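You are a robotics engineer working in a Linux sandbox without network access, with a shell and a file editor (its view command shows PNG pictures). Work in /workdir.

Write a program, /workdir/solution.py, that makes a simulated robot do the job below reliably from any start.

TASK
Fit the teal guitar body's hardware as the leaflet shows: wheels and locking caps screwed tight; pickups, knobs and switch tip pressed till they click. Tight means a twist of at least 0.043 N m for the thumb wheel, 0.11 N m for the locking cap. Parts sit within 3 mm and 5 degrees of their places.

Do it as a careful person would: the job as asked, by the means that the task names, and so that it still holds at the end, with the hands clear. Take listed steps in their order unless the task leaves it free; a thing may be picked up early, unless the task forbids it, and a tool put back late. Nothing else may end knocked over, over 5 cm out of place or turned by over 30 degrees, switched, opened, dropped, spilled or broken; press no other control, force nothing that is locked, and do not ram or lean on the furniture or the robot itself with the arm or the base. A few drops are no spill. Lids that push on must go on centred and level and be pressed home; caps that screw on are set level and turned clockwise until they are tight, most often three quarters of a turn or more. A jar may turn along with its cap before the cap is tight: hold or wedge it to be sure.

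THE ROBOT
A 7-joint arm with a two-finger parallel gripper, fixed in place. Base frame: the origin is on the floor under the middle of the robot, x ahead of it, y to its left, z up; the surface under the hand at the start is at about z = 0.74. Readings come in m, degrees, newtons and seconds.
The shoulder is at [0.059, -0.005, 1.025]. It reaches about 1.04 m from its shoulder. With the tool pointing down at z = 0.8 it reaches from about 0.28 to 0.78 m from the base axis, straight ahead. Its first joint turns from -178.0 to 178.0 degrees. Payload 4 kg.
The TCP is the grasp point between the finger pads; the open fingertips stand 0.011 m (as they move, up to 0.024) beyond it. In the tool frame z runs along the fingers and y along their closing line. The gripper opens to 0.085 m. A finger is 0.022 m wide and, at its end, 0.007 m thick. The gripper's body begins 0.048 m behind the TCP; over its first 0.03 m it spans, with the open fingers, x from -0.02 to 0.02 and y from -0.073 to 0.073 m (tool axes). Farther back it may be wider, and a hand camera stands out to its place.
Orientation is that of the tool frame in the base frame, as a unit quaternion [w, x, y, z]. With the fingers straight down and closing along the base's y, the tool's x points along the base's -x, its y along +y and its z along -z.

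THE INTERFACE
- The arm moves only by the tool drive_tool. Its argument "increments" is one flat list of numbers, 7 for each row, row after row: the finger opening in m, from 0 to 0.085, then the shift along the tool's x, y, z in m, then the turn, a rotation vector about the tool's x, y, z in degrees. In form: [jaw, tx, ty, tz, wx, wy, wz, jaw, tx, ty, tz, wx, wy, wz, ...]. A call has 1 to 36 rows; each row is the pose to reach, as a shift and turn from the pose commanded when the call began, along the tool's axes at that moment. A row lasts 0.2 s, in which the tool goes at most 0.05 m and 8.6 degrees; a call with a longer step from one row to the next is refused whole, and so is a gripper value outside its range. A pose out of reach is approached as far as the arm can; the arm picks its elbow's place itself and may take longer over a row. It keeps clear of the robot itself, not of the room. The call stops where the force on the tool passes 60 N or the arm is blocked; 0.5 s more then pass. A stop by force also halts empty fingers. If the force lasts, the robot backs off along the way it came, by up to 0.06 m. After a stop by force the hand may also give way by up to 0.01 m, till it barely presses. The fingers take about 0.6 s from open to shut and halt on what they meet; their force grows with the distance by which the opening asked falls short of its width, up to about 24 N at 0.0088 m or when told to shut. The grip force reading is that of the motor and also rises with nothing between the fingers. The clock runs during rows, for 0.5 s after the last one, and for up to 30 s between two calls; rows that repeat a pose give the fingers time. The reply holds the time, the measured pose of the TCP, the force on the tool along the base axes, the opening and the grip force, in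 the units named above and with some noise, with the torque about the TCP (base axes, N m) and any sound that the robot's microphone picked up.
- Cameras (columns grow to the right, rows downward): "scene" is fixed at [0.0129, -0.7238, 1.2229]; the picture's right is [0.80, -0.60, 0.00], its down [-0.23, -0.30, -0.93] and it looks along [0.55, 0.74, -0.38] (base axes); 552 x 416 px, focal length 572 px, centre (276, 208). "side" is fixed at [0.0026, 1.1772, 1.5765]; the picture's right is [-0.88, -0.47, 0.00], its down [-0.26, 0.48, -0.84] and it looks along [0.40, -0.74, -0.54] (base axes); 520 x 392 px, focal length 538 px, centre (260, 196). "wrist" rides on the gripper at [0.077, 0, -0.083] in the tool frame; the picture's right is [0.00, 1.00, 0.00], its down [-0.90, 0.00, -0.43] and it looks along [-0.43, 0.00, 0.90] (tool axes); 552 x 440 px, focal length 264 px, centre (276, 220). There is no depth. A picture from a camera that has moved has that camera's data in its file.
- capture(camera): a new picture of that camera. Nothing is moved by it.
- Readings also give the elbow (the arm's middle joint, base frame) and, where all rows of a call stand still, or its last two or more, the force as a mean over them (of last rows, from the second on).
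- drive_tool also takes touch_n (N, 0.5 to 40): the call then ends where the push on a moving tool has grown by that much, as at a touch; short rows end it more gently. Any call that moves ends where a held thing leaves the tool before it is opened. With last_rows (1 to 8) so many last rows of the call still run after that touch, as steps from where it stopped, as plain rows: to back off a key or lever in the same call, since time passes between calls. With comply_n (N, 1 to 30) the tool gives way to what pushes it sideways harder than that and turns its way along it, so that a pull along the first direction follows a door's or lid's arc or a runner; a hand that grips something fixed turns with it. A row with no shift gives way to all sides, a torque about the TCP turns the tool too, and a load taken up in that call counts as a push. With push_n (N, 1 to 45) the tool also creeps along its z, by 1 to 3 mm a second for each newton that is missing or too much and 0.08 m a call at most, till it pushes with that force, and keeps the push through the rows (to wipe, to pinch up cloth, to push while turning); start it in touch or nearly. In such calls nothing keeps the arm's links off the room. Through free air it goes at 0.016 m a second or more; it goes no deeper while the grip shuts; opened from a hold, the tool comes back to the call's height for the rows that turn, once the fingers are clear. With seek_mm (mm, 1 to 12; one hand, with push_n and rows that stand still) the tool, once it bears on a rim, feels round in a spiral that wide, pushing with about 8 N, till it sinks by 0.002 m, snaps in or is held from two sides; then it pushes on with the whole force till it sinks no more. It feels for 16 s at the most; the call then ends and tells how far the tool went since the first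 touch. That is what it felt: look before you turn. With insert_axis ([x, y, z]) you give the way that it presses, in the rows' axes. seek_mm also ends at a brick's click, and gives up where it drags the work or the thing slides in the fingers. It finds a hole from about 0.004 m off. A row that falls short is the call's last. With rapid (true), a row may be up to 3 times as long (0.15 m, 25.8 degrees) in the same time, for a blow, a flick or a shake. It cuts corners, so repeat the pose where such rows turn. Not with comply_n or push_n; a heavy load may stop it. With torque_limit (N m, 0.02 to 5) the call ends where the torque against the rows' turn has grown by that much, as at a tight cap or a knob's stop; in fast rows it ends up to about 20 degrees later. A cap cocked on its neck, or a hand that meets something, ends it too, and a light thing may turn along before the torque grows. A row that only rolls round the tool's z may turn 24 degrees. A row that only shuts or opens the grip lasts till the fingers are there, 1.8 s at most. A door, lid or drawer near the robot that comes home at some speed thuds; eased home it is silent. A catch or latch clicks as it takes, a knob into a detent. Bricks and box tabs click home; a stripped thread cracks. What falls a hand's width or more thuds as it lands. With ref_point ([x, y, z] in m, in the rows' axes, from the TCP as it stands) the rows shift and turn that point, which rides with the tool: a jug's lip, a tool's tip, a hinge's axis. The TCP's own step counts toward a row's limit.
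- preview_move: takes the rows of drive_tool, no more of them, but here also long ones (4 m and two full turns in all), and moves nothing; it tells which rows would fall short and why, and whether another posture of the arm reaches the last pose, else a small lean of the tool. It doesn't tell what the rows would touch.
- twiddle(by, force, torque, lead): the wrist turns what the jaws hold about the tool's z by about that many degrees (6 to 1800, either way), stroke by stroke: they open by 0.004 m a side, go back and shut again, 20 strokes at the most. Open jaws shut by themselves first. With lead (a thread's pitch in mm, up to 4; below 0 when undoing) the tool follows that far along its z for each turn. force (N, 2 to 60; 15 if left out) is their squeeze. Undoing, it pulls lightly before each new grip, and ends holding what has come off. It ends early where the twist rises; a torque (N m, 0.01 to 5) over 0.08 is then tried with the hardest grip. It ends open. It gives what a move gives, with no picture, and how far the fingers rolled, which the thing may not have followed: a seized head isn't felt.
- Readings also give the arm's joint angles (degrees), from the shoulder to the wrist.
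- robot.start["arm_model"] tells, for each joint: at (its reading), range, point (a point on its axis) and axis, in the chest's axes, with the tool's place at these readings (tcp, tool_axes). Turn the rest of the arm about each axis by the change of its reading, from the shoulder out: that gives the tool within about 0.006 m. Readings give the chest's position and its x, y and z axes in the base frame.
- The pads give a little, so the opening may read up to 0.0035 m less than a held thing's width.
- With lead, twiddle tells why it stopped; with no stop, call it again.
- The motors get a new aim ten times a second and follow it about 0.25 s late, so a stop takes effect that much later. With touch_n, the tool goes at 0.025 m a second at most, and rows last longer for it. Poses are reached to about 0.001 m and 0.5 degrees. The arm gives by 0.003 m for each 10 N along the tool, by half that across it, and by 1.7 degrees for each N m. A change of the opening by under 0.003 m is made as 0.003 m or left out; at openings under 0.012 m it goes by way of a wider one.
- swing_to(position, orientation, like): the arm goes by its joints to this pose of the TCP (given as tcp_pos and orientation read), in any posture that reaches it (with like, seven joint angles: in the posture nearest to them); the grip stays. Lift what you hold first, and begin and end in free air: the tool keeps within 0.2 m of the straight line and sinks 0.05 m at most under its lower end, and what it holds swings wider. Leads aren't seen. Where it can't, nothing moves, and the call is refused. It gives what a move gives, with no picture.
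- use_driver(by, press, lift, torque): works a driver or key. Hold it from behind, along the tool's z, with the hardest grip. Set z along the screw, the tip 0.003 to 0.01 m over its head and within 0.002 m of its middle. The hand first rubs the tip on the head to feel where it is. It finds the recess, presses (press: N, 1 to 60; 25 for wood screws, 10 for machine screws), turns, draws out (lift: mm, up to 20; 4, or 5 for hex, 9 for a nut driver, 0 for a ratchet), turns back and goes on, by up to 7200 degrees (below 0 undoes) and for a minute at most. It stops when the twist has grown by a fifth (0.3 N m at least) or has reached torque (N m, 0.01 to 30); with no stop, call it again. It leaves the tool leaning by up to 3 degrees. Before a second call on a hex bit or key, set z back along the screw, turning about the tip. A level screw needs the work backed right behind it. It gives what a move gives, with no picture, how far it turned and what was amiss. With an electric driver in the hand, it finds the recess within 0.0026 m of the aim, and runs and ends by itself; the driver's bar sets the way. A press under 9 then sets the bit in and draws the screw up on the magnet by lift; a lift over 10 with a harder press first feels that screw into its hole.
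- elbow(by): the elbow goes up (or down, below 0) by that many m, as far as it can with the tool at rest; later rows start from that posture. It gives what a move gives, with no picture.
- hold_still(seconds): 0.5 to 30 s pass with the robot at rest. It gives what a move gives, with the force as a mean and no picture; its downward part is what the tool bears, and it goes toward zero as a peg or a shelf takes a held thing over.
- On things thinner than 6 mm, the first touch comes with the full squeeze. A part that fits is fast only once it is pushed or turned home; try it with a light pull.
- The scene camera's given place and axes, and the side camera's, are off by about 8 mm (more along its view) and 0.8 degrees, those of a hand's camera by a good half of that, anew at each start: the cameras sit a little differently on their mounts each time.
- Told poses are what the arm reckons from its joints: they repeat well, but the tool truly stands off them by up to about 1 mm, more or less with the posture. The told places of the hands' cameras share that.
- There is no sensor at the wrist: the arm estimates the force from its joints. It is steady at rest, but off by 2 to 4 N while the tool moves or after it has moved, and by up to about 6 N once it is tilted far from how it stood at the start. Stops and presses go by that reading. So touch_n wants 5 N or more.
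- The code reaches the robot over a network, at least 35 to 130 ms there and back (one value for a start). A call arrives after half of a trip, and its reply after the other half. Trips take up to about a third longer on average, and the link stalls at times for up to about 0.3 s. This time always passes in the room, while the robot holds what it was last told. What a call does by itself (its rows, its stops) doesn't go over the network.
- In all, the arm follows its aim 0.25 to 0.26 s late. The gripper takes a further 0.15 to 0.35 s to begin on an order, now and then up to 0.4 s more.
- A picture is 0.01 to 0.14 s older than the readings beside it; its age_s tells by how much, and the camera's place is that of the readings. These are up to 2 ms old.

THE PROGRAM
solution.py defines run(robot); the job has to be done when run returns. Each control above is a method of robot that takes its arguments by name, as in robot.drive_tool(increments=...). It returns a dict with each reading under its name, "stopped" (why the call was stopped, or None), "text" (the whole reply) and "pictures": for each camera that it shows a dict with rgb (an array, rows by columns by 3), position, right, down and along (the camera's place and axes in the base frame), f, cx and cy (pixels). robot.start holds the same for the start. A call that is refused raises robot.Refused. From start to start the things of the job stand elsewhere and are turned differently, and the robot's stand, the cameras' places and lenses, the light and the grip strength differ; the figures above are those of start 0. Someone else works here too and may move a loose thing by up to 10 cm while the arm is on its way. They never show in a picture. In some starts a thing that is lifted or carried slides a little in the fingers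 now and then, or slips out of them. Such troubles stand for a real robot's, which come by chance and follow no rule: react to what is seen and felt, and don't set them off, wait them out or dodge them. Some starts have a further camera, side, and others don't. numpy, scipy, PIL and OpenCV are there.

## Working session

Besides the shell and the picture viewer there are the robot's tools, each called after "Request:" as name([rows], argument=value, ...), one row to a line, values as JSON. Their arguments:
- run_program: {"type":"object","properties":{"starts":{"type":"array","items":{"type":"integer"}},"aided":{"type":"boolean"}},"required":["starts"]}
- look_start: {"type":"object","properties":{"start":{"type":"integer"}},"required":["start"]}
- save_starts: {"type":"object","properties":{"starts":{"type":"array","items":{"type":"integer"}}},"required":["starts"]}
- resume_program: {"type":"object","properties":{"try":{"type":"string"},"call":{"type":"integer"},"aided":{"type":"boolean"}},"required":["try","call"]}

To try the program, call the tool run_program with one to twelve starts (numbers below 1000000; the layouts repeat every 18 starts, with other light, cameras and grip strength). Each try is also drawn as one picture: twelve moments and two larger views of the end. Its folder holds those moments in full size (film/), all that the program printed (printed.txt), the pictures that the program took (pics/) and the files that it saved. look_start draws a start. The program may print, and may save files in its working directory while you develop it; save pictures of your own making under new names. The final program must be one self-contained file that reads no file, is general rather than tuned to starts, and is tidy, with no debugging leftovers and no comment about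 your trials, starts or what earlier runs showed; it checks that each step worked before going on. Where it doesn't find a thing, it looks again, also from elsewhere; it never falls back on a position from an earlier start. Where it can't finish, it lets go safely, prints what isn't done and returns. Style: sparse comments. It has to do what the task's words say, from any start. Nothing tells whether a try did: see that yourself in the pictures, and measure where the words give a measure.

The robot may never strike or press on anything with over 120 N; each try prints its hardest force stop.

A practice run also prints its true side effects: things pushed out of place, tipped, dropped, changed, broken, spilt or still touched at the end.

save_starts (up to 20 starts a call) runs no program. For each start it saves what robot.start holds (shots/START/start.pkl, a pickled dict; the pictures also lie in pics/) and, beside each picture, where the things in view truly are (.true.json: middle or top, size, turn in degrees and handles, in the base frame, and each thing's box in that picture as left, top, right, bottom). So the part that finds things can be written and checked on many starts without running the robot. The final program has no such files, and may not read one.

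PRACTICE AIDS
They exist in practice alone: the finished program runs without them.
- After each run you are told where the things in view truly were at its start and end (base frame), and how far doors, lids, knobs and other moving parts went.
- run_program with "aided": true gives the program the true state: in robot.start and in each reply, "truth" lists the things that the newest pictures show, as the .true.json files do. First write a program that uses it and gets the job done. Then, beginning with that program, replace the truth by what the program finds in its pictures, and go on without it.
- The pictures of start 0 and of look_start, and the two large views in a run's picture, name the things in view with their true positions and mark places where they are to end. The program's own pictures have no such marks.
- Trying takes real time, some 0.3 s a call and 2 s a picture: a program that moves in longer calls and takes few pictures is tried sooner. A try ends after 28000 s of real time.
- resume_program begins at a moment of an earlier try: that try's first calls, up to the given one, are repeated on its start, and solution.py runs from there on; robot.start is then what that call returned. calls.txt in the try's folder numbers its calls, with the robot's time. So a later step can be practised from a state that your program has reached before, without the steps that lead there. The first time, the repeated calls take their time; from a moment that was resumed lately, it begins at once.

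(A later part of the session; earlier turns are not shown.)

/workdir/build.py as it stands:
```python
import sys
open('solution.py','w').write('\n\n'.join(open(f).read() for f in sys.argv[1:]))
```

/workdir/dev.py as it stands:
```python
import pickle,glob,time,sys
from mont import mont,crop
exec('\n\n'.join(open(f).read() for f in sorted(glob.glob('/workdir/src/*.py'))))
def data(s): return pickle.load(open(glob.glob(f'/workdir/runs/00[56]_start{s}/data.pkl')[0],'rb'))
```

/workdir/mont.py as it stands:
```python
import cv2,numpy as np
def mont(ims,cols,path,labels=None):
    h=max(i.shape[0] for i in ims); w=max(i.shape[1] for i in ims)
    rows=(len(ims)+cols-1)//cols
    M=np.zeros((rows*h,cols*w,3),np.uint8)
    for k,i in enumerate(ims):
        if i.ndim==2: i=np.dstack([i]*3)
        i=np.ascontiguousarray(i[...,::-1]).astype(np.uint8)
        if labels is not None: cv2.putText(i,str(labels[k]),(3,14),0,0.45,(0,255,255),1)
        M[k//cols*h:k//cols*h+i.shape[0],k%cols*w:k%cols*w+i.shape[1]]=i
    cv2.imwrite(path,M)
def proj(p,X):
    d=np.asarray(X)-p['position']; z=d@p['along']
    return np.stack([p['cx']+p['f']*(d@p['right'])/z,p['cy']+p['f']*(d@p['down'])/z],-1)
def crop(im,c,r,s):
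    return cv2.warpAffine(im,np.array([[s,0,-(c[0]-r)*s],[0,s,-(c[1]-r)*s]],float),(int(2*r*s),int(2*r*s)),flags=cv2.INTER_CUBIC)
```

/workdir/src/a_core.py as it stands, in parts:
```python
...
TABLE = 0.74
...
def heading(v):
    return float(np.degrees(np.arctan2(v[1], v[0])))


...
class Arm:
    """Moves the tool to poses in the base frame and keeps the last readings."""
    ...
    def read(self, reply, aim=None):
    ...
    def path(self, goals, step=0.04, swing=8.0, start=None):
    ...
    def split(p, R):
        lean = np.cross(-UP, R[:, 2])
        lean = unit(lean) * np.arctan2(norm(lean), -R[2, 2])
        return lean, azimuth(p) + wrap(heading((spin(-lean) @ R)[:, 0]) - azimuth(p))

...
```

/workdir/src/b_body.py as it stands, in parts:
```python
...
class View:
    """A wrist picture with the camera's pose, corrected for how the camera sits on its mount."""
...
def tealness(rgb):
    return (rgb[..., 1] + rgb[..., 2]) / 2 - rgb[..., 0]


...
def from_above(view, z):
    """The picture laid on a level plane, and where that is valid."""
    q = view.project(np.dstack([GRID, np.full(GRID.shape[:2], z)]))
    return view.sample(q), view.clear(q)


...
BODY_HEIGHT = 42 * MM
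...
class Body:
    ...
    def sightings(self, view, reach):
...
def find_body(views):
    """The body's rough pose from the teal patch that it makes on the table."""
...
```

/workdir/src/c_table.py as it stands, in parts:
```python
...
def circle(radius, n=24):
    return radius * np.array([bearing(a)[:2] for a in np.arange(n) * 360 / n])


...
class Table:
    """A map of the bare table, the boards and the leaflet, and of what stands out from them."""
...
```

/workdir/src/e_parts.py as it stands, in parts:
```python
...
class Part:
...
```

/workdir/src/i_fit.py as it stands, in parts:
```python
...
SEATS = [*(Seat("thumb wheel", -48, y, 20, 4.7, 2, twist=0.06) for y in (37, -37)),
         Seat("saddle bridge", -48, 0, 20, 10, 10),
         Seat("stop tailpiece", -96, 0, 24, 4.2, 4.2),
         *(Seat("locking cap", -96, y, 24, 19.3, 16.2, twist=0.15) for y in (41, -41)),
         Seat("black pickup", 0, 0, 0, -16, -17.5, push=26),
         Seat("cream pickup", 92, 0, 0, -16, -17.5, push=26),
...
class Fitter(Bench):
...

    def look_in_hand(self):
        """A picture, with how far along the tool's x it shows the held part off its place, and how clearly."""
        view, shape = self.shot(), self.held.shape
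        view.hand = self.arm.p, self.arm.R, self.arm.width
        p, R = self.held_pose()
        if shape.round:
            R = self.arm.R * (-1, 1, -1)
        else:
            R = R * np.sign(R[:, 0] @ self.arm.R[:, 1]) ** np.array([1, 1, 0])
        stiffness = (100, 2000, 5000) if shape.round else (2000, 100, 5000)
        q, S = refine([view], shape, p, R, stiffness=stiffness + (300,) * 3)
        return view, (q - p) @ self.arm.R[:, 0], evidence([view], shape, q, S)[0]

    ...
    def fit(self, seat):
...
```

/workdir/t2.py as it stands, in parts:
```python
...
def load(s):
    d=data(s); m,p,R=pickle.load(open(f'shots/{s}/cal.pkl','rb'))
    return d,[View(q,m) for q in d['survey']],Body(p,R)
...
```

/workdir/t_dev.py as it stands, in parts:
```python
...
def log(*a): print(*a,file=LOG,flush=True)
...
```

```bash
cd /workdir; cut -c1-190 runs/011_start35/log.txt | sed -E 's/feel_down \[[^]]*\]/fd/; s/look_in_hand/lih/' | grep -v 'look_at.*-> ()' | head -150
```

```text
c0 p0 search _
    c0 p0 rise  -> None 
      body True [ 0.7 -0.1 -1.4]
  c0 p0 map_table  -> None (None, '[0.5536, -0.0674, 0.7814]', [-0.6, -3.0, -4.3, -9.3, 6.3, 3.4])
  c78 p25 look_at [0.573, 0.391, 0.751] -> (<thumb wheel [0.5751, 0.3925, 0.7437] T0 s0.91>) 
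  c102 p33 look_at [0.588, 0.2395, 0.751] -> (<thumb wheel [0.5844, 0.2396, 0.7528] T0 s0.88>) 
  c114 p37 look_at [0.717, -0.422, 0.751] -> (<volume knob [0.7204, -0.429, 0.7465] T0 s0.84>) 
  c126 p41 look_at [0.534, -0.3815, 0.751] -> (<stop tailpiece [0.473, -0.3416, 0.7543] T0 s0.75> <locking cap [0.5331, -0.3823, 0.7553] T0 s0.82>) 
  c138 p45 look_at [0.4845, 0.37, 0.751] -> (<tone knob [0.4801, 0.3755, 0.7466] T0 s0.82>) 
  c150 p49 look_at [0.633, 0.2665, 0.751] -> (<black pickup [0.6635, 0.2899, 0.7645] T0 s0.74>) 
  c162 p53 look_at [0.534, -0.416, 0.751] -> (<switch tip [0.5334, -0.4153, 0.7575] T0 s0.79>) 
  c174 p57 look_at [0.6, -0.3275, 0.751] -> (<volume knob [0.6053, -0.3243, 0.7556] T0 s0.84>) 
  c186 p61 look_at [0.582, -0.365, 0.751] -> (<cream pickup [0.5963, -0.3993, 0.7643] T0 s0.70>) 
  c198 p65 look_at [0.5565, -0.497, 0.751] -> (<locking cap [0.5591, -0.5028, 0.7466] T0 s0.81>) 
  c210 p69 look_at [0.7275, 0.178, 0.751] -> (<saddle bridge [0.7323, 0.1777, 0.7462] T0 s0.81>) 
    c453 p150 rise  -> None 
  c453 p150 map_table  -> None (None, '[0.5536, -0.0674, 0.7814]', [-0.6, -3.0, -4.3, -9.3, 6.3, 3.4])
  c510 p168 look_at [0.459, 0.2275, 0.751] -> (<tone knob [0.4552, 0.2279, 0.7554] T0 s0.83>) 
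c522 p172 fit [thumb wheel -48,37]
  c522 p172 rise  -> None 
  c524 p172 fetch thumb wheel
      c528 p173 fd 0.0040 7 -> 0.0002 
    c524 p172 pick <thumb wheel [0.5751, 0.3925, 0.7437] T0 s0.91> G(straight=True tilt0 yaw44 jaw0.035 off[0.0, 0.0, 21.5]) -> True w0.0203 j[36.0, 62.0, -3.0, 57.0, 3.0, 61.0, 4.0]
  c530 p173 set_on [thumb wheel -48,37]
    c530 p173 lih  -> (V 0.0001 0.7317) 
    c533 p174 lih  -> (V -0.0000 0.8909) 
    c536 p175 fd -> 0.0184 tool xy [ 0.7 -0.1] h 20.1 F[0.9, 2.1, -2.2]
    c539 p175 fd -> 0.0030 tool xy [-0.7 -0.5] h 4.7 F[4.1, 0.4, -0.8]
  c541 p175 screw [thumb wheel -48,37] 0.0047
    c542 p175 fd 0.0040 7 -> -0.0000 
      ! twiddle  [0.5889, -0.0178, 0.8109] 0.0308 [4.4, -0.7, 0.0] ['fingers rolled: 920.0']
      ! twiddle  [0.5881, -0.018, 0.8102] 0.0308 [4.5, 0.3, -0.7] ['fingers rolled: 143.0', 'stopped: the twist at the wrist rose to the torque asked for']
  c548 p175 height_on [thumb wheel -48,37] -> 0.0025 (0.8344 [-0.3, -0.1, 0.5] 0.3793)
c560 p179 fit [thumb wheel -48,-37]
  c560 p179 fetch thumb wheel
      c564 p180 fd 0.0040 7 -> -0.0001 
    c560 p179 pick <thumb wheel [0.5844, 0.2396, 0.7528] T0 s0.88> G(straight=True tilt0 yaw26 jaw0.035 off[0.0, 0.0, 21.5]) -> True w0.0207 j[23.0, 52.0, -2.0, 77.0, 2.0, 50.0, 1.0]
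  c566 p180 set_on [thumb wheel -48,-37]
    c566 p180 lih  -> (V 0.0002 0.7884) 
    c569 p181 lih  -> (V 0.0005 0.8197) 
    c572 p182 fd -> 0.0032 tool xy [ 0.2 -0.1] h 4.9 F[2.9, -0.9, -1.4]
  c574 p182 screw [thumb wheel -48,-37] 0.0047
    c575 p182 fd 0.0040 7 -> 0.0002 
      ! twiddle  [0.5139, -0.0204, 0.8114] 0.0312 [1.7, 2.4, -0.7] ['fingers rolled: 930.0']
      ! twiddle  [0.5141, -0.021, 0.8105] 0.0308 [2.6, 0.8, -1.2] ['fingers rolled: 120.0', 'stopped: the twist at the wrist rose to the torque asked for']
  c581 p182 height_on [thumb wheel -48,-37] -> 0.0028 (0.8429 [0.1, -0.1, 0.8] 0.2879)
c593 p186 fit [saddle bridge -48,0]
  c593 p186 fetch saddle bridge
      c597 p187 fd 0.0040 7 -> 0.0003 
    c593 p186 pick <saddle bridge [0.7323, 0.1777, 0.7462] T0 s0.81> G(straight=True tilt0 yaw1 jaw0.028 off[0.0, 0.0, 19.9]) -> True w0.0141 j[17.0, 70.0, 8.0, 38.0, -8.0, 73.0, -11.0]
  c599 p187 set_on [saddle bridge -48,0]
    c599 p187 lih  -> (V 0.0002 0.7558) 
    c602 p188 lih  -> (V 0.0004 0.7340) 
    c605 p189 fd -> 0.0036 tool xy [-0.5 -0.1] h 10.6 F[3.7, 0.9, 0.5]
  c608 p189 height_on [saddle bridge -48,0] -> 0.0113 (0.7957 [-0.3, -0.0, 1.3] 0.4503)
c620 p193 fit [stop tailpiece -96,0]
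  c620 p193 rise  -> None 
  c622 p193 fetch stop tailpiece
      c626 p194 fd 0.0040 7 -> 0.0001 
    c622 p193 pick <stop tailpiece [0.473, -0.3416, 0.7543] T0 s0.75> G(straight=True tilt0 yaw0 jaw0.032 off[0.0, 0.0, 20.6]) -> True w0.0181 j[-37.0, 48.0, 6.0, 87.0, -6.0, 45.0, 45.0]
  c628 p194 set_on [stop tailpiece -96,0]
    c628 p194 lih  -> (V 0.0005 0.7286) 
    c631 p195 lih  -> (V 0.0002 0.6692) 
    c634 p196 fd -> 0.0026 tool xy [ 0.1 -0. ] h 3.8 F[2.9, -0.4, -0.8]
  c637 p196 height_on [stop tailpiece -96,0] -> 0.0038 (0.6715 [0.6, -0.3, -0.4] 1.2696)
c649 p200 fit [locking cap -96,41]
  c649 p200 rise  -> None 
  c651 p200 fetch locking cap
      c655 p201 fd 0.0040 7 -> -0.0003 
    c651 p200 pick <locking cap [0.5331, -0.3823, 0.7553] T0 s0.82> G(straight=True tilt0 yaw-51 jaw0.032 off[0.0, 0.0, 20.1]) -> True w0.0181 j[-33.0, 56.0, 12.0, 68.0, -12.0, 57.0, -4.0]
  c657 p201 set_on [locking cap -96,41]
    c657 p201 lih  -> (V 0.0003 0.8570) 
    c660 p202 lih  -> (V -0.0000 0.8040) 
    c663 p203 fd -> 0.0027 tool xy [-0.7 -0.1] h 19.0 F[3.8, 0.8, -0.2]
  c665 p203 screw [locking cap -96,41] 0.0193
    c666 p203 fd 0.0040 7 -> -0.0003 
      ! twiddle  [0.5909, 0.0299, 0.8257] 0.0276 [3.9, 0.6, -2.3] ['fingers rolled: 920.0']
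      ! twiddle  [0.5903, 0.0296, 0.8257] 0.0276 [3.4, -0.9, -1.4] ['fingers rolled: 144.0', 'stopped: the twist at the wrist rose to the torque asked for']
  c672 p203 height_on [locking cap -96,41] -> 0.0158 (0.8513 [-0.4, -0.0, -0.4] 0.6003)
c684 p207 fit [locking cap -96,-41]
  c684 p207 fetch locking cap
      c688 p208 fd 0.0040 7 -> 0.0001 
    c684 p207 pick <locking cap [0.5591, -0.5028, 0.7466] T0 s0.81> G(straight=True tilt0 yaw-47 jaw0.032 off[0.0, 0.0, 20.1]) -> True w0.0181 j[-42.0, 73.0, 12.0, 31.0, -12.0, 77.0, 2.0]
  c690 p208 set_on [locking cap -96,-41]
    c690 p208 lih  -> (V -0.0001 0.8520) 
    c693 p209 lih  -> (V -0.0003 0.8180) 
    c696 p210 fd -> 0.0029 tool xy [ 0.2 -0. ] h 19.2 F[3.3, 0.9, -0.3]
  c698 p210 screw [locking cap -96,-41] 0.0193
    c699 p210 fd 0.0040 7 -> 0.0003 
      ! twiddle  [0.5081, 0.0268, 0.8265] 0.0279 [3.1, 1.1, -3.1] ['fingers rolled: 930.0']
      ! twiddle  [0.5082, 0.0269, 0.8252] 0.0276 [1.6, -0.4, -0.2] ['fingers rolled: 155.0', 'stopped: the twist at the wrist rose to the torque asked for']
  c705 p210 height_on [locking cap -96,-41] -> 0.0162 (0.8263 [0.2, -0.0, -0.0] 0.1046)
c717 p214 fit [black pickup 0,0]
  c717 p214 fetch black pickup
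      c721 p215 fd 0.0040 7 -> -0.0006 
    c717 p214 pick <black pickup [0.6635, 0.2899, 0.7645] T0 s0.74> G(straight=True tilt0 yaw59 jaw0.05 off[0.0, 0.0, 31.1]) -> True w0.0355 j[24.0, 63.0, -5.0, 47.0, 5.0, 69.0, 31.0]
  c723 p215 set_on [black pickup 0,0]
    c723 p215 lih  -> (V -0.0004 0.7144) 
    c726 p216 lih  -> (V 0.0003 0.7150) 
    c729 p217 fd -> 0.0030 tool xy [-0.2 -0. ] h -16.0 F[3.5, -0.4, 0.8]
      ! drive_tool 26 [0.5531, -0.0672, 0.8105] 0.0355 [-5.1, 1.9, 24.2] ['heard: snap']
  c733 p217 height_on [black pickup 0,0] -> -0.0164 (0.7337 [-0.2, 0.0, 1.1] 0.4060)
c745 p221 fit [cream pickup 92,0]
  c745 p221 fetch cream pickup
      c749 p222 fd 0.0040 7 -> -0.0006 
    c745 p221 pick <cream pickup [0.5963, -0.3993, 0.7643] T0 s0.70> G(straight=True tilt0 yaw-90 jaw0.05 off[0.0, 0.0, 31.1]) -> True w0.0355 j[-28.0, 64.0, 24.0, 48.0, -23.0, 72.0, -43.0]
  c751 p222 set_on [cream pickup 92,0]
    c751 p222 lih  -> (V -0.0001 0.7350) 
    c754 p223 lih  -> (V 0.0003 0.7344) 
    c757 p224 fd -> 0.0031 tool xy [-0.1  0. ] h -15.9 F[2.1, -0.8, -2.6]
      ! drive_tool 26 [0.556, -0.1596, 0.8102] 0.0355 [-5.6, 2.5, 24.3] ['heard: snap']
  c761 p224 height_on [cream pickup 92,0] -> -0.0168 (0.6760 [-0.1, -0.1, 0.7] 0.4417)
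c773 p228 fit [volume knob -38,-90]
  c773 p228 rise  -> None 
  c775 p228 fetch volume knob
      c779 p229 fd 0.0040 7 -> -0.0004 
    c775 p228 pick <volume knob [0.6053, -0.3243, 0.7556] T0 s0.84> G(straight=True tilt0 yaw-30 jaw0.039 off[0.0, 0.0, 19.9]) -> True w0.0249 j[-27.0, 59.0, 9.0, 61.0, -9.0, 61.0, 5.0]
  c781 p229 set_on [volume knob -38,-90]
    c781 p229 lih  -> (V 0.0001 0.8010) 
    c784 p230 lih  -> (V -0.0002 0.8584) 
    c787 p231 fd -> 0.0074 tool xy [-0.5 -0.2] h 8.9 F[5.0, -0.4, -3.2]
    c790 p231 fd -> 0.0083 tool xy [0.5 0.4] h 9.8 F[1.8, 0.1, -1.3]
    c793 p231 fd -> 0.0081 tool xy [ 0.7 -1. ] h 9.6 F[3.5, 0.9, -2.6]
    c796 p231 fd -> 0.0084 tool xy [0.3 0.9] h 9.9 F[3.9, 0.7, -2.6]
    c799 p231 fd -> 0.0076 tool xy [-1.   0.2] h 9.1 F[3.7, 0.2, -2.5]
    c802 p231 fd -> 0.0017 tool xy [-0.7 -0.9] h 3.2 F[3.4, 0.4, 0.5]
      ! drive_tool 18 [0.4617, -0.0327, 0.8106] 0.0249 [-2.2, 0.0, 18.3] ['heard: snap']
  c806 p231 height_on [volume knob -38,-90] -> 0.0028 (0.7999 [-0.2, -0.1, -0.3] 0.4107)
c818 p235 fit [volume knob -70,-130]
  c818 p235 fetch volume knob
      c822 p236 fd 0.0040 7 -> -0.0006 
    c818 p235 pick <volume knob [0.7204, -0.429, 0.7465] T0 s0.84> G(straight=False tilt20 yaw-42 jaw0.039 off[-4.3, 0.0, 21.9]) -> True w0.0243 j[-27.0, 68.0, 14.0, 45.0, -12.0, 48.0, -6.0]
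    c824 p236 put_down 
      c825 p236 fd -> 0.0043 
    c828 p236 look_at [0.4831, -0.5034, 0.7463] -> (<volume knob [0.4836, -0.5031, 0.7465] T0 s0.86>) 
      c844 p241 fd 0.0040 7 -> -0.0005 
    c840 p240 pick <volume knob [0.4836, -0.5031, 0.7465] T0 s0.86> G(straight=True tilt0 yaw-48 jaw0.039 off[0.0, 0.0, 19.9]) -> True w0.0249 j[-48.0, 63.0, 4.0, 53.0, -4.0, 64.0, 4.0]
  c846 p241 set_on [volume knob -70,-130]
    c846 p241 lih  -> (V -0.0001 0.8473) 
    c849 p242 lih  -> (V 0.0001 0.8096) 
    c852 p243 fd -> 0.0024 tool xy [-0.3 -0.5] h 3.9 F[3.2, -0.3, -1.5]
      ! drive_tool 18 [0.4209, -0.0021, 0.8105] 0.0249 [-0.8, -0.2, 19.2] ['heard: snap']
  c856 p243 height_on [volume knob -70,-130] -> 0.0029 (0.8104 [0.0, -0.1, -0.2] 0.3770)
c868 p247 fit [tone knob -100,-87]
  c868 p247 fetch tone knob
      c872 p248 fd 0.0040 7 -> -0.0006 
    c868 p247 pick <tone knob [0.4552, 0.2279, 0.7554] T0 s0.83> G(straight=True tilt0 yaw32 jaw0.039 off[0.0, 0.0, 19.9]) -> True w0.0249 j[18.0, 43.0, -17.0, 104.0, 20.0, 37.0, -16.0]
  c874 p248 set_on [tone knob -100,-87]
    c874 p248 lih  -> (V 0.0001 0.7883) 
    c877 p249 lih  -> (V 0.0005 0.7821) 
```

```bash
cd /workdir && cat > lg.sh <<'E'
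#!/bin/bash
cut -c1-200 runs/$1/log.txt | sed -E 's/feel_down \[[^]]*\]/fd/; s/look_in_hand/lih/; s/straight=//; s/fingers rolled/rolled/; s/stopped: the twist at the wrist rose to the torque asked for/TIGHT/; s/^ +//' | grep -v 'fd 0.0040 7 -> -\?0.000'
E
chmod +x lg.sh; tail -1 runs/011_start35/log.txt; tail -1 runs/011_start29/log.txt; ./lg.sh 011_start29 | grep -n ' fit \['; ./lg.sh 011_start29 | awk '/fit \[tone knob -134/{f=1} f' | head -60
```

```text
END 1001 268 1774.0 1660
END 1823 505 2745.9 2359
17:c234 p77 fit [thumb wheel -48,37]
33:c282 p84 fit [thumb wheel -48,-37]
44:c315 p91 fit [saddle bridge -48,0]
53:c344 p98 fit [stop tailpiece -96,0]
62:c373 p105 fit [locking cap -96,41]
74:c408 p112 fit [locking cap -96,-41]
85:c441 p119 fit [black pickup 0,0]
95:c471 p126 fit [cream pickup 92,0]
104:c499 p133 fit [volume knob -38,-90]
121:c546 p140 fit [volume knob -70,-130]
134:c597 p152 fit [tone knob -100,-87]
145:c629 p159 fit [tone knob -134,-121]
c629 p159 fit [tone knob -134,-121]
c629 p159 fetch tone knob
c629 p159 pick <tone knob [0.375, 0.3959, 0.7471] T0 s0.83> G(True tilt0 yaw57 jaw0.039 off[0.0, 0.0, 19.9]) -> True w0.0247 j[57.0, 46.0, 9.0, 94.0, -10.0, 41.0, 14.0]
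c635 p160 set_on [tone knob -134,-121]
c635 p160 lih  -> (V -0.0002 0.8232) 
c638 p161 lih  -> (V 0.0003 0.9280) 
body False [0. 0. 0.]
c640 p162 put_down 
c641 p162 fd -> 0.0050 
c644 p162 rise  -> None 
c644 p162 map_table  -> None (None, '[0.5183, -0.0059, 0.7816]', [-1.7, -1.2, -4.8, -1.7, -3.7, 3.2])
c701 p180 fetch tone knob
c701 p180 look_at [0.5736, 0.2984, 0.756] -> (<tone knob [0.5736, 0.2985, 0.7559] T0 s0.86>) 
c713 p184 pick <tone knob [0.5736, 0.2985, 0.7559] T0 s0.86> G(True tilt0 yaw29 jaw0.039 off[0.0, 0.0, 19.9]) -> True w0.0247 j[30.0, 54.0, -1.0, 72.0, 1.0, 53.0, -1.0]
c719 p185 set_on [tone knob -134,-121]
c719 p185 lih  -> (V -0.0001 0.8686) 
c722 p186 lih  -> (V 0.0000 0.9195) 
body False [0. 0. 0.]
c724 p187 put_down 
c725 p187 fd -> 0.0048 
c728 p187 rise  -> None 
c728 p187 map_table  -> None (None, '[0.5183, -0.0059, 0.7816]', [-1.7, -1.2, -4.8, -1.7, -3.7, 3.2])
c785 p205 rise  -> None 
c787 p205 fetch tone knob
c787 p205 look_at [0.4111, 0.2805, 0.7558] -> (<tone knob [0.411, 0.2807, 0.7559] T0 s0.86>) 
c799 p209 pick <tone knob [0.411, 0.2807, 0.7559] T0 s0.86> G(True tilt0 yaw37 jaw0.039 off[0.0, 0.0, 19.9]) -> True w0.0247 j[21.0, 44.0, -27.0, 104.0, 30.0, 39.0, -28.0]
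c805 p210 set_on [tone knob -134,-121]
c805 p210 lih  -> (V -0.0001 0.9313) 
c808 p211 lih  -> (V -0.0007 0.9312) 
body False [0. 0. 0.]
c810 p212 put_down 
c811 p212 fd -> 0.0048 
c814 p212 rise  -> None 
c814 p212 map_table  -> None (None, '[0.5183, -0.0059, 0.7816]', [-1.7, -1.2, -4.8, -1.7, -3.7, 3.2])
c871 p230 rise  -> None 
c873 p230 fetch tone knob
c873 p230 look_at [0.483, 0.28, 0.7558] -> (<tone knob [0.4824, 0.2794, 0.756] T0 s0.87>) 
c885 p234 pick <tone knob [0.4824, 0.2794, 0.756] T0 s0.87> G(True tilt0 yaw33 jaw0.039 off[0.0, 0.0, 19.9]) -> True w0.0247 j[18.0, 48.0, -24.0, 93.0, 26.0, 45.0, -21.0]
c891 p235 set_on [tone knob -134,-121]
c891 p235 lih  -> (V 0.0003 0.9305) 
c894 p236 lih  -> (V 0.0004 0.9309) 
body False [0. 0. 0.]
c896 p237 put_down 
c897 p237 fd -> 0.0049 
c900 p237 rise  -> None 
map_table RAISED Trouble the guitar body was not found
set_on RAISED Trouble the guitar body was not found
c957 p255 recover 
c958 p255 rise  -> None 
c960 p255 fetch tone knob
c960 p255 look_at [0.4115, 0.2799, 0.7559] -> (<tone knob [0.4121, 0.2799, 0.7559] T0 s0.84>) 
c972 p259 pick <tone knob [0.4121, 0.2799, 0.7559] T0 s0.84> G(True tilt0 yaw33 jaw0.039 off[0.0, 0.0, 19.9]) -> True w0.0243 j[21.0, 44.0, -26.0, 104.0, 29.0, 38.0, -31.0]
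c978 p260 set_on [tone knob -134,-121]
c978 p260 lih  -> (V 0.0001 0.9157) 
c981 p261 lih  -> (V 0.0003 0.9388) 
body False [0. 0. 0.]
c983 p262 put_down 
c984 p262 fd -> 0.0050 
c987 p262 rise  -> None 
c987 p262 map_table  -> None (None, '[0.5183, -0.0059, 0.7816]', [-1.7, -1.2, -4.8, -1.7, -3.7, 3.2])
```

```bash
cd /workdir && ls runs/011_start29/pics | sed -n '5,12p'; ls runs/011_start29/pics | wc -l; cat runs/011_start29/pics/$(ls runs/011_start29/pics | sed -n 7p); echo; sed -n '638,642p' runs/011_start29/calls.txt | cut -c1-200
```

```text
000_wrist.json
000_wrist.png
006_wrist.json
006_wrist.png
009_wrist.json
009_wrist.png
013_wrist.json
013_wrist.png
1016
{"position": [0.2778, -0.3101, 1.1096], "right": [-0.8175, -0.5759, -0.0024], "down": [-0.5562, 0.7885, 0.2625], "along": [-0.1492, 0.2159, -0.9649], "f": 264.1, "cx": 276.0, "cy": 220.0, "age_s": 0.035}
638 1298.9 s drive_tool
639 1299.7 s drive_tool
640 1299.8 s capture
641 1304.2 s drive_tool
642 1306.6 s drive_tool
```

```bash
cd /workdir && cat >> dev.py <<'E'
import json,os
def pics(run,lo=0,hi=99999):
    out=[]
    for f in glob.glob(f'/workdir/runs/{run}/pics/*_wrist.json'):
        n=int(os.path.basename(f).split('_')[0])
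        if lo<n<=hi:
            d=json.load(open(f)); d['rgb']=cv2.imread(f[:-4]+'png')[...,::-1].copy(); d['n']=n; out.append(d)
    return sorted(out,key=lambda d:d['n'])
def state(run,n):
    fs=sorted((int(os.path.basename(f)[5:-4]),f) for f in glob.glob(f'/workdir/runs/{run}/state*.pkl'))
    S=pickle.load(open([f for k,f in fs if k<=n][-1],'rb')); b=Fitter.__new__(Fitter); b.mount=S['mount']; b.body=Body(*S['body']); b.held=None
    b.table=Table.__new__(Table); vars(b.table).update(S['table']); b.parts=[]
    for k,p,R,s in S['parts']: b.parts.append(Part(k,p,R)); b.parts[-1].seat=None if s is None else SEATS[s]
    return b
def bright(im,g=.7): return (255*(np.clip(im,0,255)/255)**g).astype(np.uint8)
E
export OMP_NUM_THREADS=1 OPENBLAS_NUM_THREADS=1; python3 - <<'E'
from dev import *
r='011_start29'; b=state(r,640); p=pics(r,638,640)[0]; v=View(p,b.mount); im=bright(v.image)
P,e,n=b.body.sightings(v,6); print(len(P))
for q in e: cv2.circle(im,tuple(q.astype(int)),2,(255,0,0),-1)
vs=[View(p,b.mount) for p in pics(r,900,957)]; body=find_body(vs); print(len(vs),body)
if body: print(body.p,b.body.p,heading(body.R[:,0]),heading(b.body.R[:,0]),body.fit(vs,(12,8,5,3,2),b.mount.copy()))
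votes=0;count=1e-3
for view in vs:
    rgb, valid = from_above(view, TABLE + BODY_HEIGHT); votes=votes+1.0*(valid & (tealness(rgb) > 0.3 * rgb[..., 1] + 5)); count=count+valid
mont([im,(255*votes/count)[60:500,300:800]],2,'v/a.png')
E
```

```text
Traceback (most recent call last):
  File "<stdin>", line 2, in <module>
IndexError: list index out of range
```

View /workdir/v/a.png

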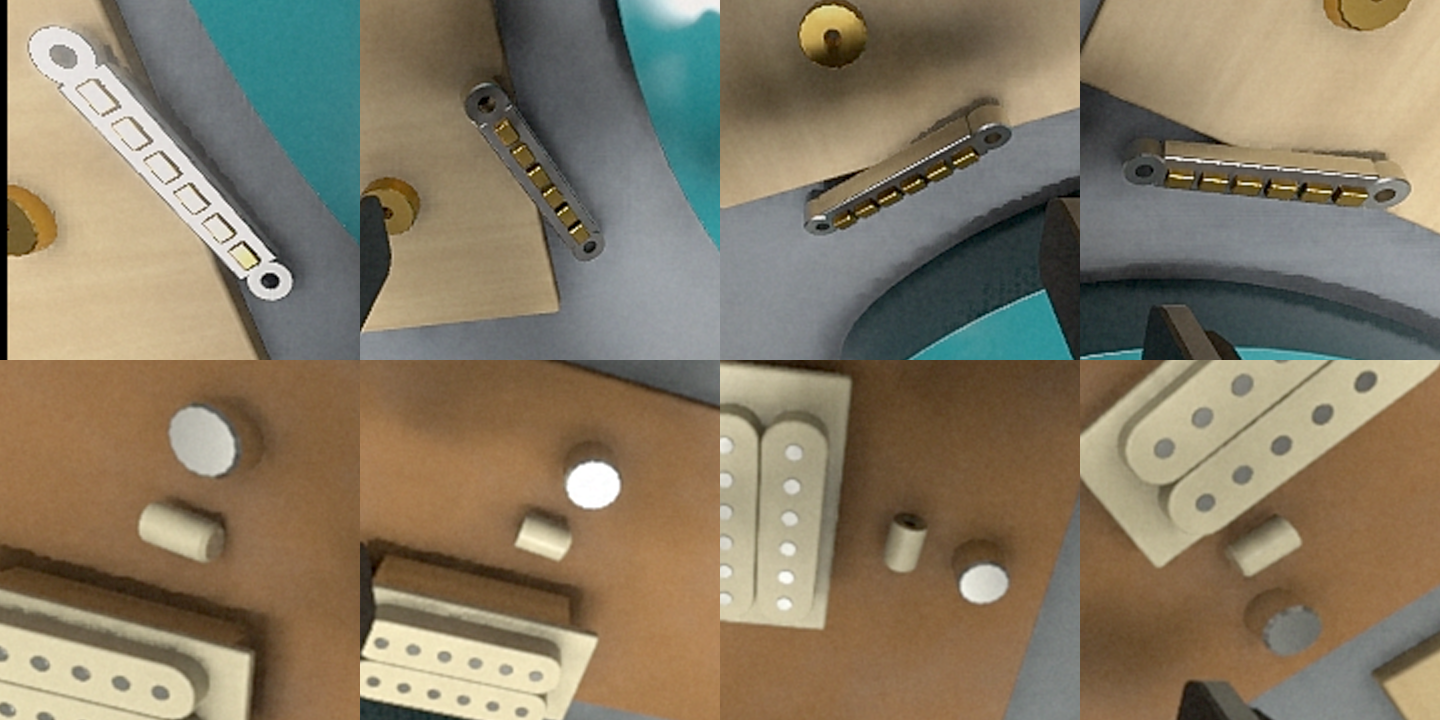

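```bash
cd /workdir && python3 - <<'E'
s=open('dev.py').read()
a=s.index('def pics('); b=s.index('def state(')
s=s[:a]+'''def pics(run,lo=0,hi=99999):
    out=[]
    for f in sorted(glob.glob(f'/workdir/runs/{run}/pics/*_wrist.json'),key=lambda f:int(os.path.basename(f).split('_')[0]))[1:][lo:hi]:
        d=json.load(open(f)); d['rgb']=cv2.imread(f[:-4]+'png')[...,::-1].copy(); out.append(d)
    return out
'''+s[b:]
open('dev.py','w').write(s)
E
export OMP_NUM_THREADS=1 OPENBLAS_NUM_THREADS=1; python3 - <<'E'
from dev import *
r='011_start29'; b=state(r,640); p=pics(r,161,162)[0]; v=View(p,b.mount); im=bright(v.image)
P,e,n=b.body.sightings(v,6); print(len(P))
for q in e: cv2.circle(im,tuple(q.astype(int)),2,(255,0,0),-1)
vs=[View(p,b.mount) for p in pics(r,237,255)]; body=find_body(vs); print(len(vs),body)
if body: print(body.p,b.body.p,heading(body.R[:,0]),heading(b.body.R[:,0]),body.fit(vs,(12,8,5,3,2),b.mount.copy()))
votes=0;count=1e-3
for view in vs:
    rgb, valid = from_above(view, TABLE + BODY_HEIGHT); votes=votes+1.0*(valid & (tealness(rgb) > 0.3 * rgb[..., 1] + 5)); count=count+valid
mont([im,(255*votes/count)[60:500,300:800]],2,'v/a.png')
E
```

```text
21
18 None
```

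View /workdir/v/a.png

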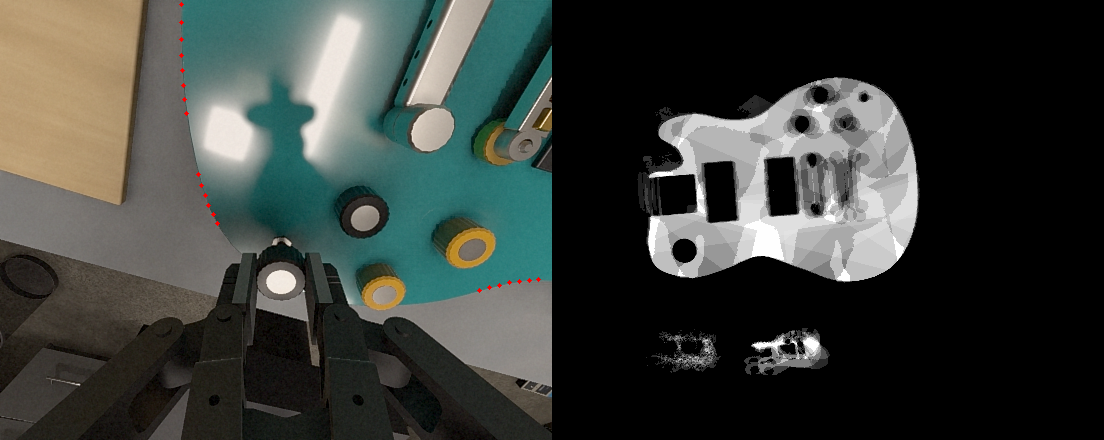

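```bash
cd /workdir && grep -n twiddle runs/008_start11/calls.txt; cat > t_tq.py <<'E'
def run(robot):
    a=Arm(robot); p0=a.p.copy()
    def yaw():
        T=robot.capture(camera='scene')['truth']+robot.capture(camera='wrist')['truth']
        t=min([t for t in T if t['name'] in('thumb wheel','locking cap')],key=lambda t:norm(np.array(t['centre'][:2])-p0[:2])); return t['name'],t['yaw']
    n,y=yaw(); print(n,y)
    for T in ((.043,.06,.07,.085,.1,.13,.16,.2,.25,.32,.4) if 'wheel' in n else (.11,.15,.18,.22,.27,.33,.4,.5,.65)):
        d=a.read(robot.twiddle(by=90,force=15,torque=T,lead=.8))
        print(T,yaw()[1],[l[:60] for l in d['text'].split('\n') if l.startswith(('heard','stopped','fingers rolled'))])
        if 'crack' in d['text']: break
E
python3 build.py src/a_core.py t_tq.py
```

```text
49:49 131.4 s twiddle
50:50 157.0 s twiddle
73:73 227.3 s twiddle
74:74 254.1 s twiddle
133:133 383.2 s twiddle
134:134 409.0 s twiddle
157:157 498.2 s twiddle
158:158 524.2 s twiddle
```

Request:
resume_program(try="008_start11", call=50, aided=true)

```text
start 11: the program ran to its end; ended at 299 s after 35 calls; force stops 0; side effects: none; picture: runs/012_start11/film.png
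truly, at the start (base frame, m): guitar body middle [0.516, -0.009, 0.773], turned -85.0 degrees; saddle bridge middle [0.413, 0.29, 0.755], turned -94.0 degrees; stop tailpiece middle [0.423, -0.291, 0.755], turned -90.0 degrees; thumb wheel middle [0.694, 0.247, 0.744], turned -104.0 degrees; locking cap middle [0.533, -0.365, 0.756], turned -90.0 degrees; thumb wheel middle [0.517, 0.265, 0.753], turned 124.0 degrees; locking cap middle [0.568, -0.359, 0.756], turned 77.0 degrees; guitar pickup middle [0.378, -0.436, 0.755], turned 50.0 degrees; guitar pickup middle [0.593, 0.451, 0.755], turned 170.0 degrees; volume knob middle [0.694, -0.327, 0.747], turned -2.0 degrees; volume knob middle [0.635, -0.38, 0.753], turned 54.0 degrees; tone knob middle [0.375, 0.395, 0.747], turned 0.0 degrees; tone knob middle [0.461, 0.406, 0.747], turned 27.0 degrees; switch tip middle [0.483, -0.365, 0.757], turned -90.0 degrees; beige hardware board middle [0.493, 0.295, 0.744], turned -90.0 degrees
truly, at the end (base frame, m): guitar body middle [0.516, -0.01, 0.773], turned -85.0 degrees; saddle bridge middle [0.413, 0.29, 0.755], turned -94.0 degrees; stop tailpiece middle [0.423, -0.291, 0.755], turned -90.0 degrees; thumb wheel middle [0.55, 0.044, 0.788], turned -125.0 degrees; locking cap middle [0.533, -0.365, 0.756], turned -90.0 degrees; thumb wheel middle [0.517, 0.265, 0.753], turned 124.0 degrees; locking cap middle [0.568, -0.359, 0.756], turned 77.0 degrees; guitar pickup middle [0.378, -0.436, 0.755], turned 50.0 degrees; guitar pickup middle [0.593, 0.451, 0.755], turned 170.0 degrees; volume knob middle [0.694, -0.327, 0.747], turned -2.0 degrees; volume knob middle [0.635, -0.38, 0.753], turned 54.0 degrees; tone knob middle [0.375, 0.395, 0.747], turned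 0.0 degrees; tone knob middle [0.461, 0.406, 0.747], turned 27.0 degrees; switch tip middle [0.483, -0.365, 0.757], turned -90.0 degrees; beige hardware board middle [0.493, 0.295, 0.744], turned -90.0 degrees; guitar leaflet middle [0.831, -0.024, 0.873], turned -89.0 degrees
thumb wheel -119.0
0.043 -122.0 ['fingers rolled: 0.0', 'stopped: the twist at the wrist rose to the torque asked for']
0.06 -122.0 ['fingers rolled: 2.0', 'stopped: the twist at the wrist rose to the torque asked for']
0.07 -123.0 ['fingers rolled: 2.0', 'stopped: the twist at the wrist rose to the torque asked for']
0.085 -124.0 ['fingers rolled: 2.0', 'stopped: the twist at the wrist rose to the torque asked for']
0.1 -123.0 ['fingers rolled: 9.0', 'stopped: the twist at the wrist rose to the torque asked for']
0.13 -122.0 ['fingers rolled: 2.0', 'stopped: the twist at the wrist rose to the torque asked for']
0.16 -125.0 ['fingers rolled: 2.0', 'stopped: the twist at the wrist rose to the torque asked for']
0.2 -124.0 ['fingers rolled: 21.0', 'stopped: the twist at the wrist rose to the torque asked for']
0.25 -123.0 ['fingers rolled: 20.0', 'stopped: the twist at the wrist rose to the torque asked for']
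0.32 -123.0 ['fingers rolled: 9.0', 'stopped: the twist at the wrist rose to the torque asked for']
0.4 -125.0 ['fingers rolled: 47.0', 'stopped: the twist at the wrist rose to the torque asked for']
```

Request:
resume_program(try="008_start11", call=134, aided=true)

```text
start 11: the program ran to its end; ended at 559 s after 29 calls; force stops 0; side effects: none; picture: runs/013_start11/film.png
truly, at the start (base frame, m): guitar body middle [0.516, -0.009, 0.773], turned -85.0 degrees; saddle bridge middle [0.413, 0.29, 0.755], turned -94.0 degrees; stop tailpiece middle [0.423, -0.291, 0.755], turned -90.0 degrees; thumb wheel middle [0.694, 0.247, 0.744], turned -104.0 degrees; locking cap middle [0.533, -0.365, 0.756], turned -90.0 degrees; thumb wheel middle [0.517, 0.265, 0.753], turned 124.0 degrees; locking cap middle [0.568, -0.359, 0.756], turned 77.0 degrees; guitar pickup middle [0.378, -0.436, 0.755], turned 50.0 degrees; guitar pickup middle [0.593, 0.451, 0.755], turned 170.0 degrees; volume knob middle [0.694, -0.327, 0.747], turned -2.0 degrees; volume knob middle [0.635, -0.38, 0.753], turned 54.0 degrees; tone knob middle [0.375, 0.395, 0.747], turned 0.0 degrees; tone knob middle [0.461, 0.406, 0.747], turned 27.0 degrees; switch tip middle [0.483, -0.365, 0.757], turned -90.0 degrees; beige hardware board middle [0.493, 0.295, 0.744], turned -90.0 degrees
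truly, at the end (base frame, m): guitar body middle [0.517, -0.009, 0.773], turned -85.0 degrees; saddle bridge middle [0.515, 0.041, 0.8], turned -85.0 degrees; stop tailpiece middle [0.51, 0.089, 0.792], turned -86.0 degrees; thumb wheel middle [0.551, 0.044, 0.788], turned -119.0 degrees; locking cap middle [0.551, 0.092, 0.805], turned -83.0 degrees; thumb wheel middle [0.478, 0.038, 0.79], turned -49.0 degrees; locking cap middle [0.568, -0.359, 0.756], turned 77.0 degrees; guitar pickup middle [0.378, -0.436, 0.755], turned 50.0 degrees; guitar pickup middle [0.593, 0.451, 0.755], turned 170.0 degrees; volume knob middle [0.694, -0.327, 0.747], turned -2.0 degrees; volume knob middle [0.635, -0.38, 0.753], turned 54.0 degrees; tone knob middle [0.375, 0.395, 0.747], turned 0.0 degrees; tone knob middle [0.461, 0.406, 0.747], turned 27.0 degrees; switch tip middle [0.483, -0.365, 0.757], turned -90.0 degrees; beige hardware board middle [0.493, 0.295, 0.744], turned -90.0 degrees; guitar leaflet middle [0.831, -0.024, 0.873], turned -89.0 degrees
locking cap -70.0
0.11 -76.0 ['fingers rolled: 1.0', 'stopped: the twist at the wrist rose to the torque asked for']
0.15 -76.0 ['fingers rolled: 1.0', 'stopped: the twist at the wrist rose to the torque asked for']
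0.18 -76.0 ['fingers rolled: 1.0', 'stopped: the twist at the wrist rose to the torque asked for']
0.22 -76.0 ['fingers rolled: 2.0', 'stopped: the twist at the wrist rose to the torque asked for']
0.27 -79.0 ['fingers rolled: 51.0', 'stopped: the twist at the wrist rose to the torque asked for']
0.33 -80.0 ['fingers rolled: 90.0']
0.4 -81.0 ['fingers rolled: 90.0']
0.5 -82.0 ['fingers rolled: 90.0']
0.65 -83.0 ['fingers rolled: 90.0']
```

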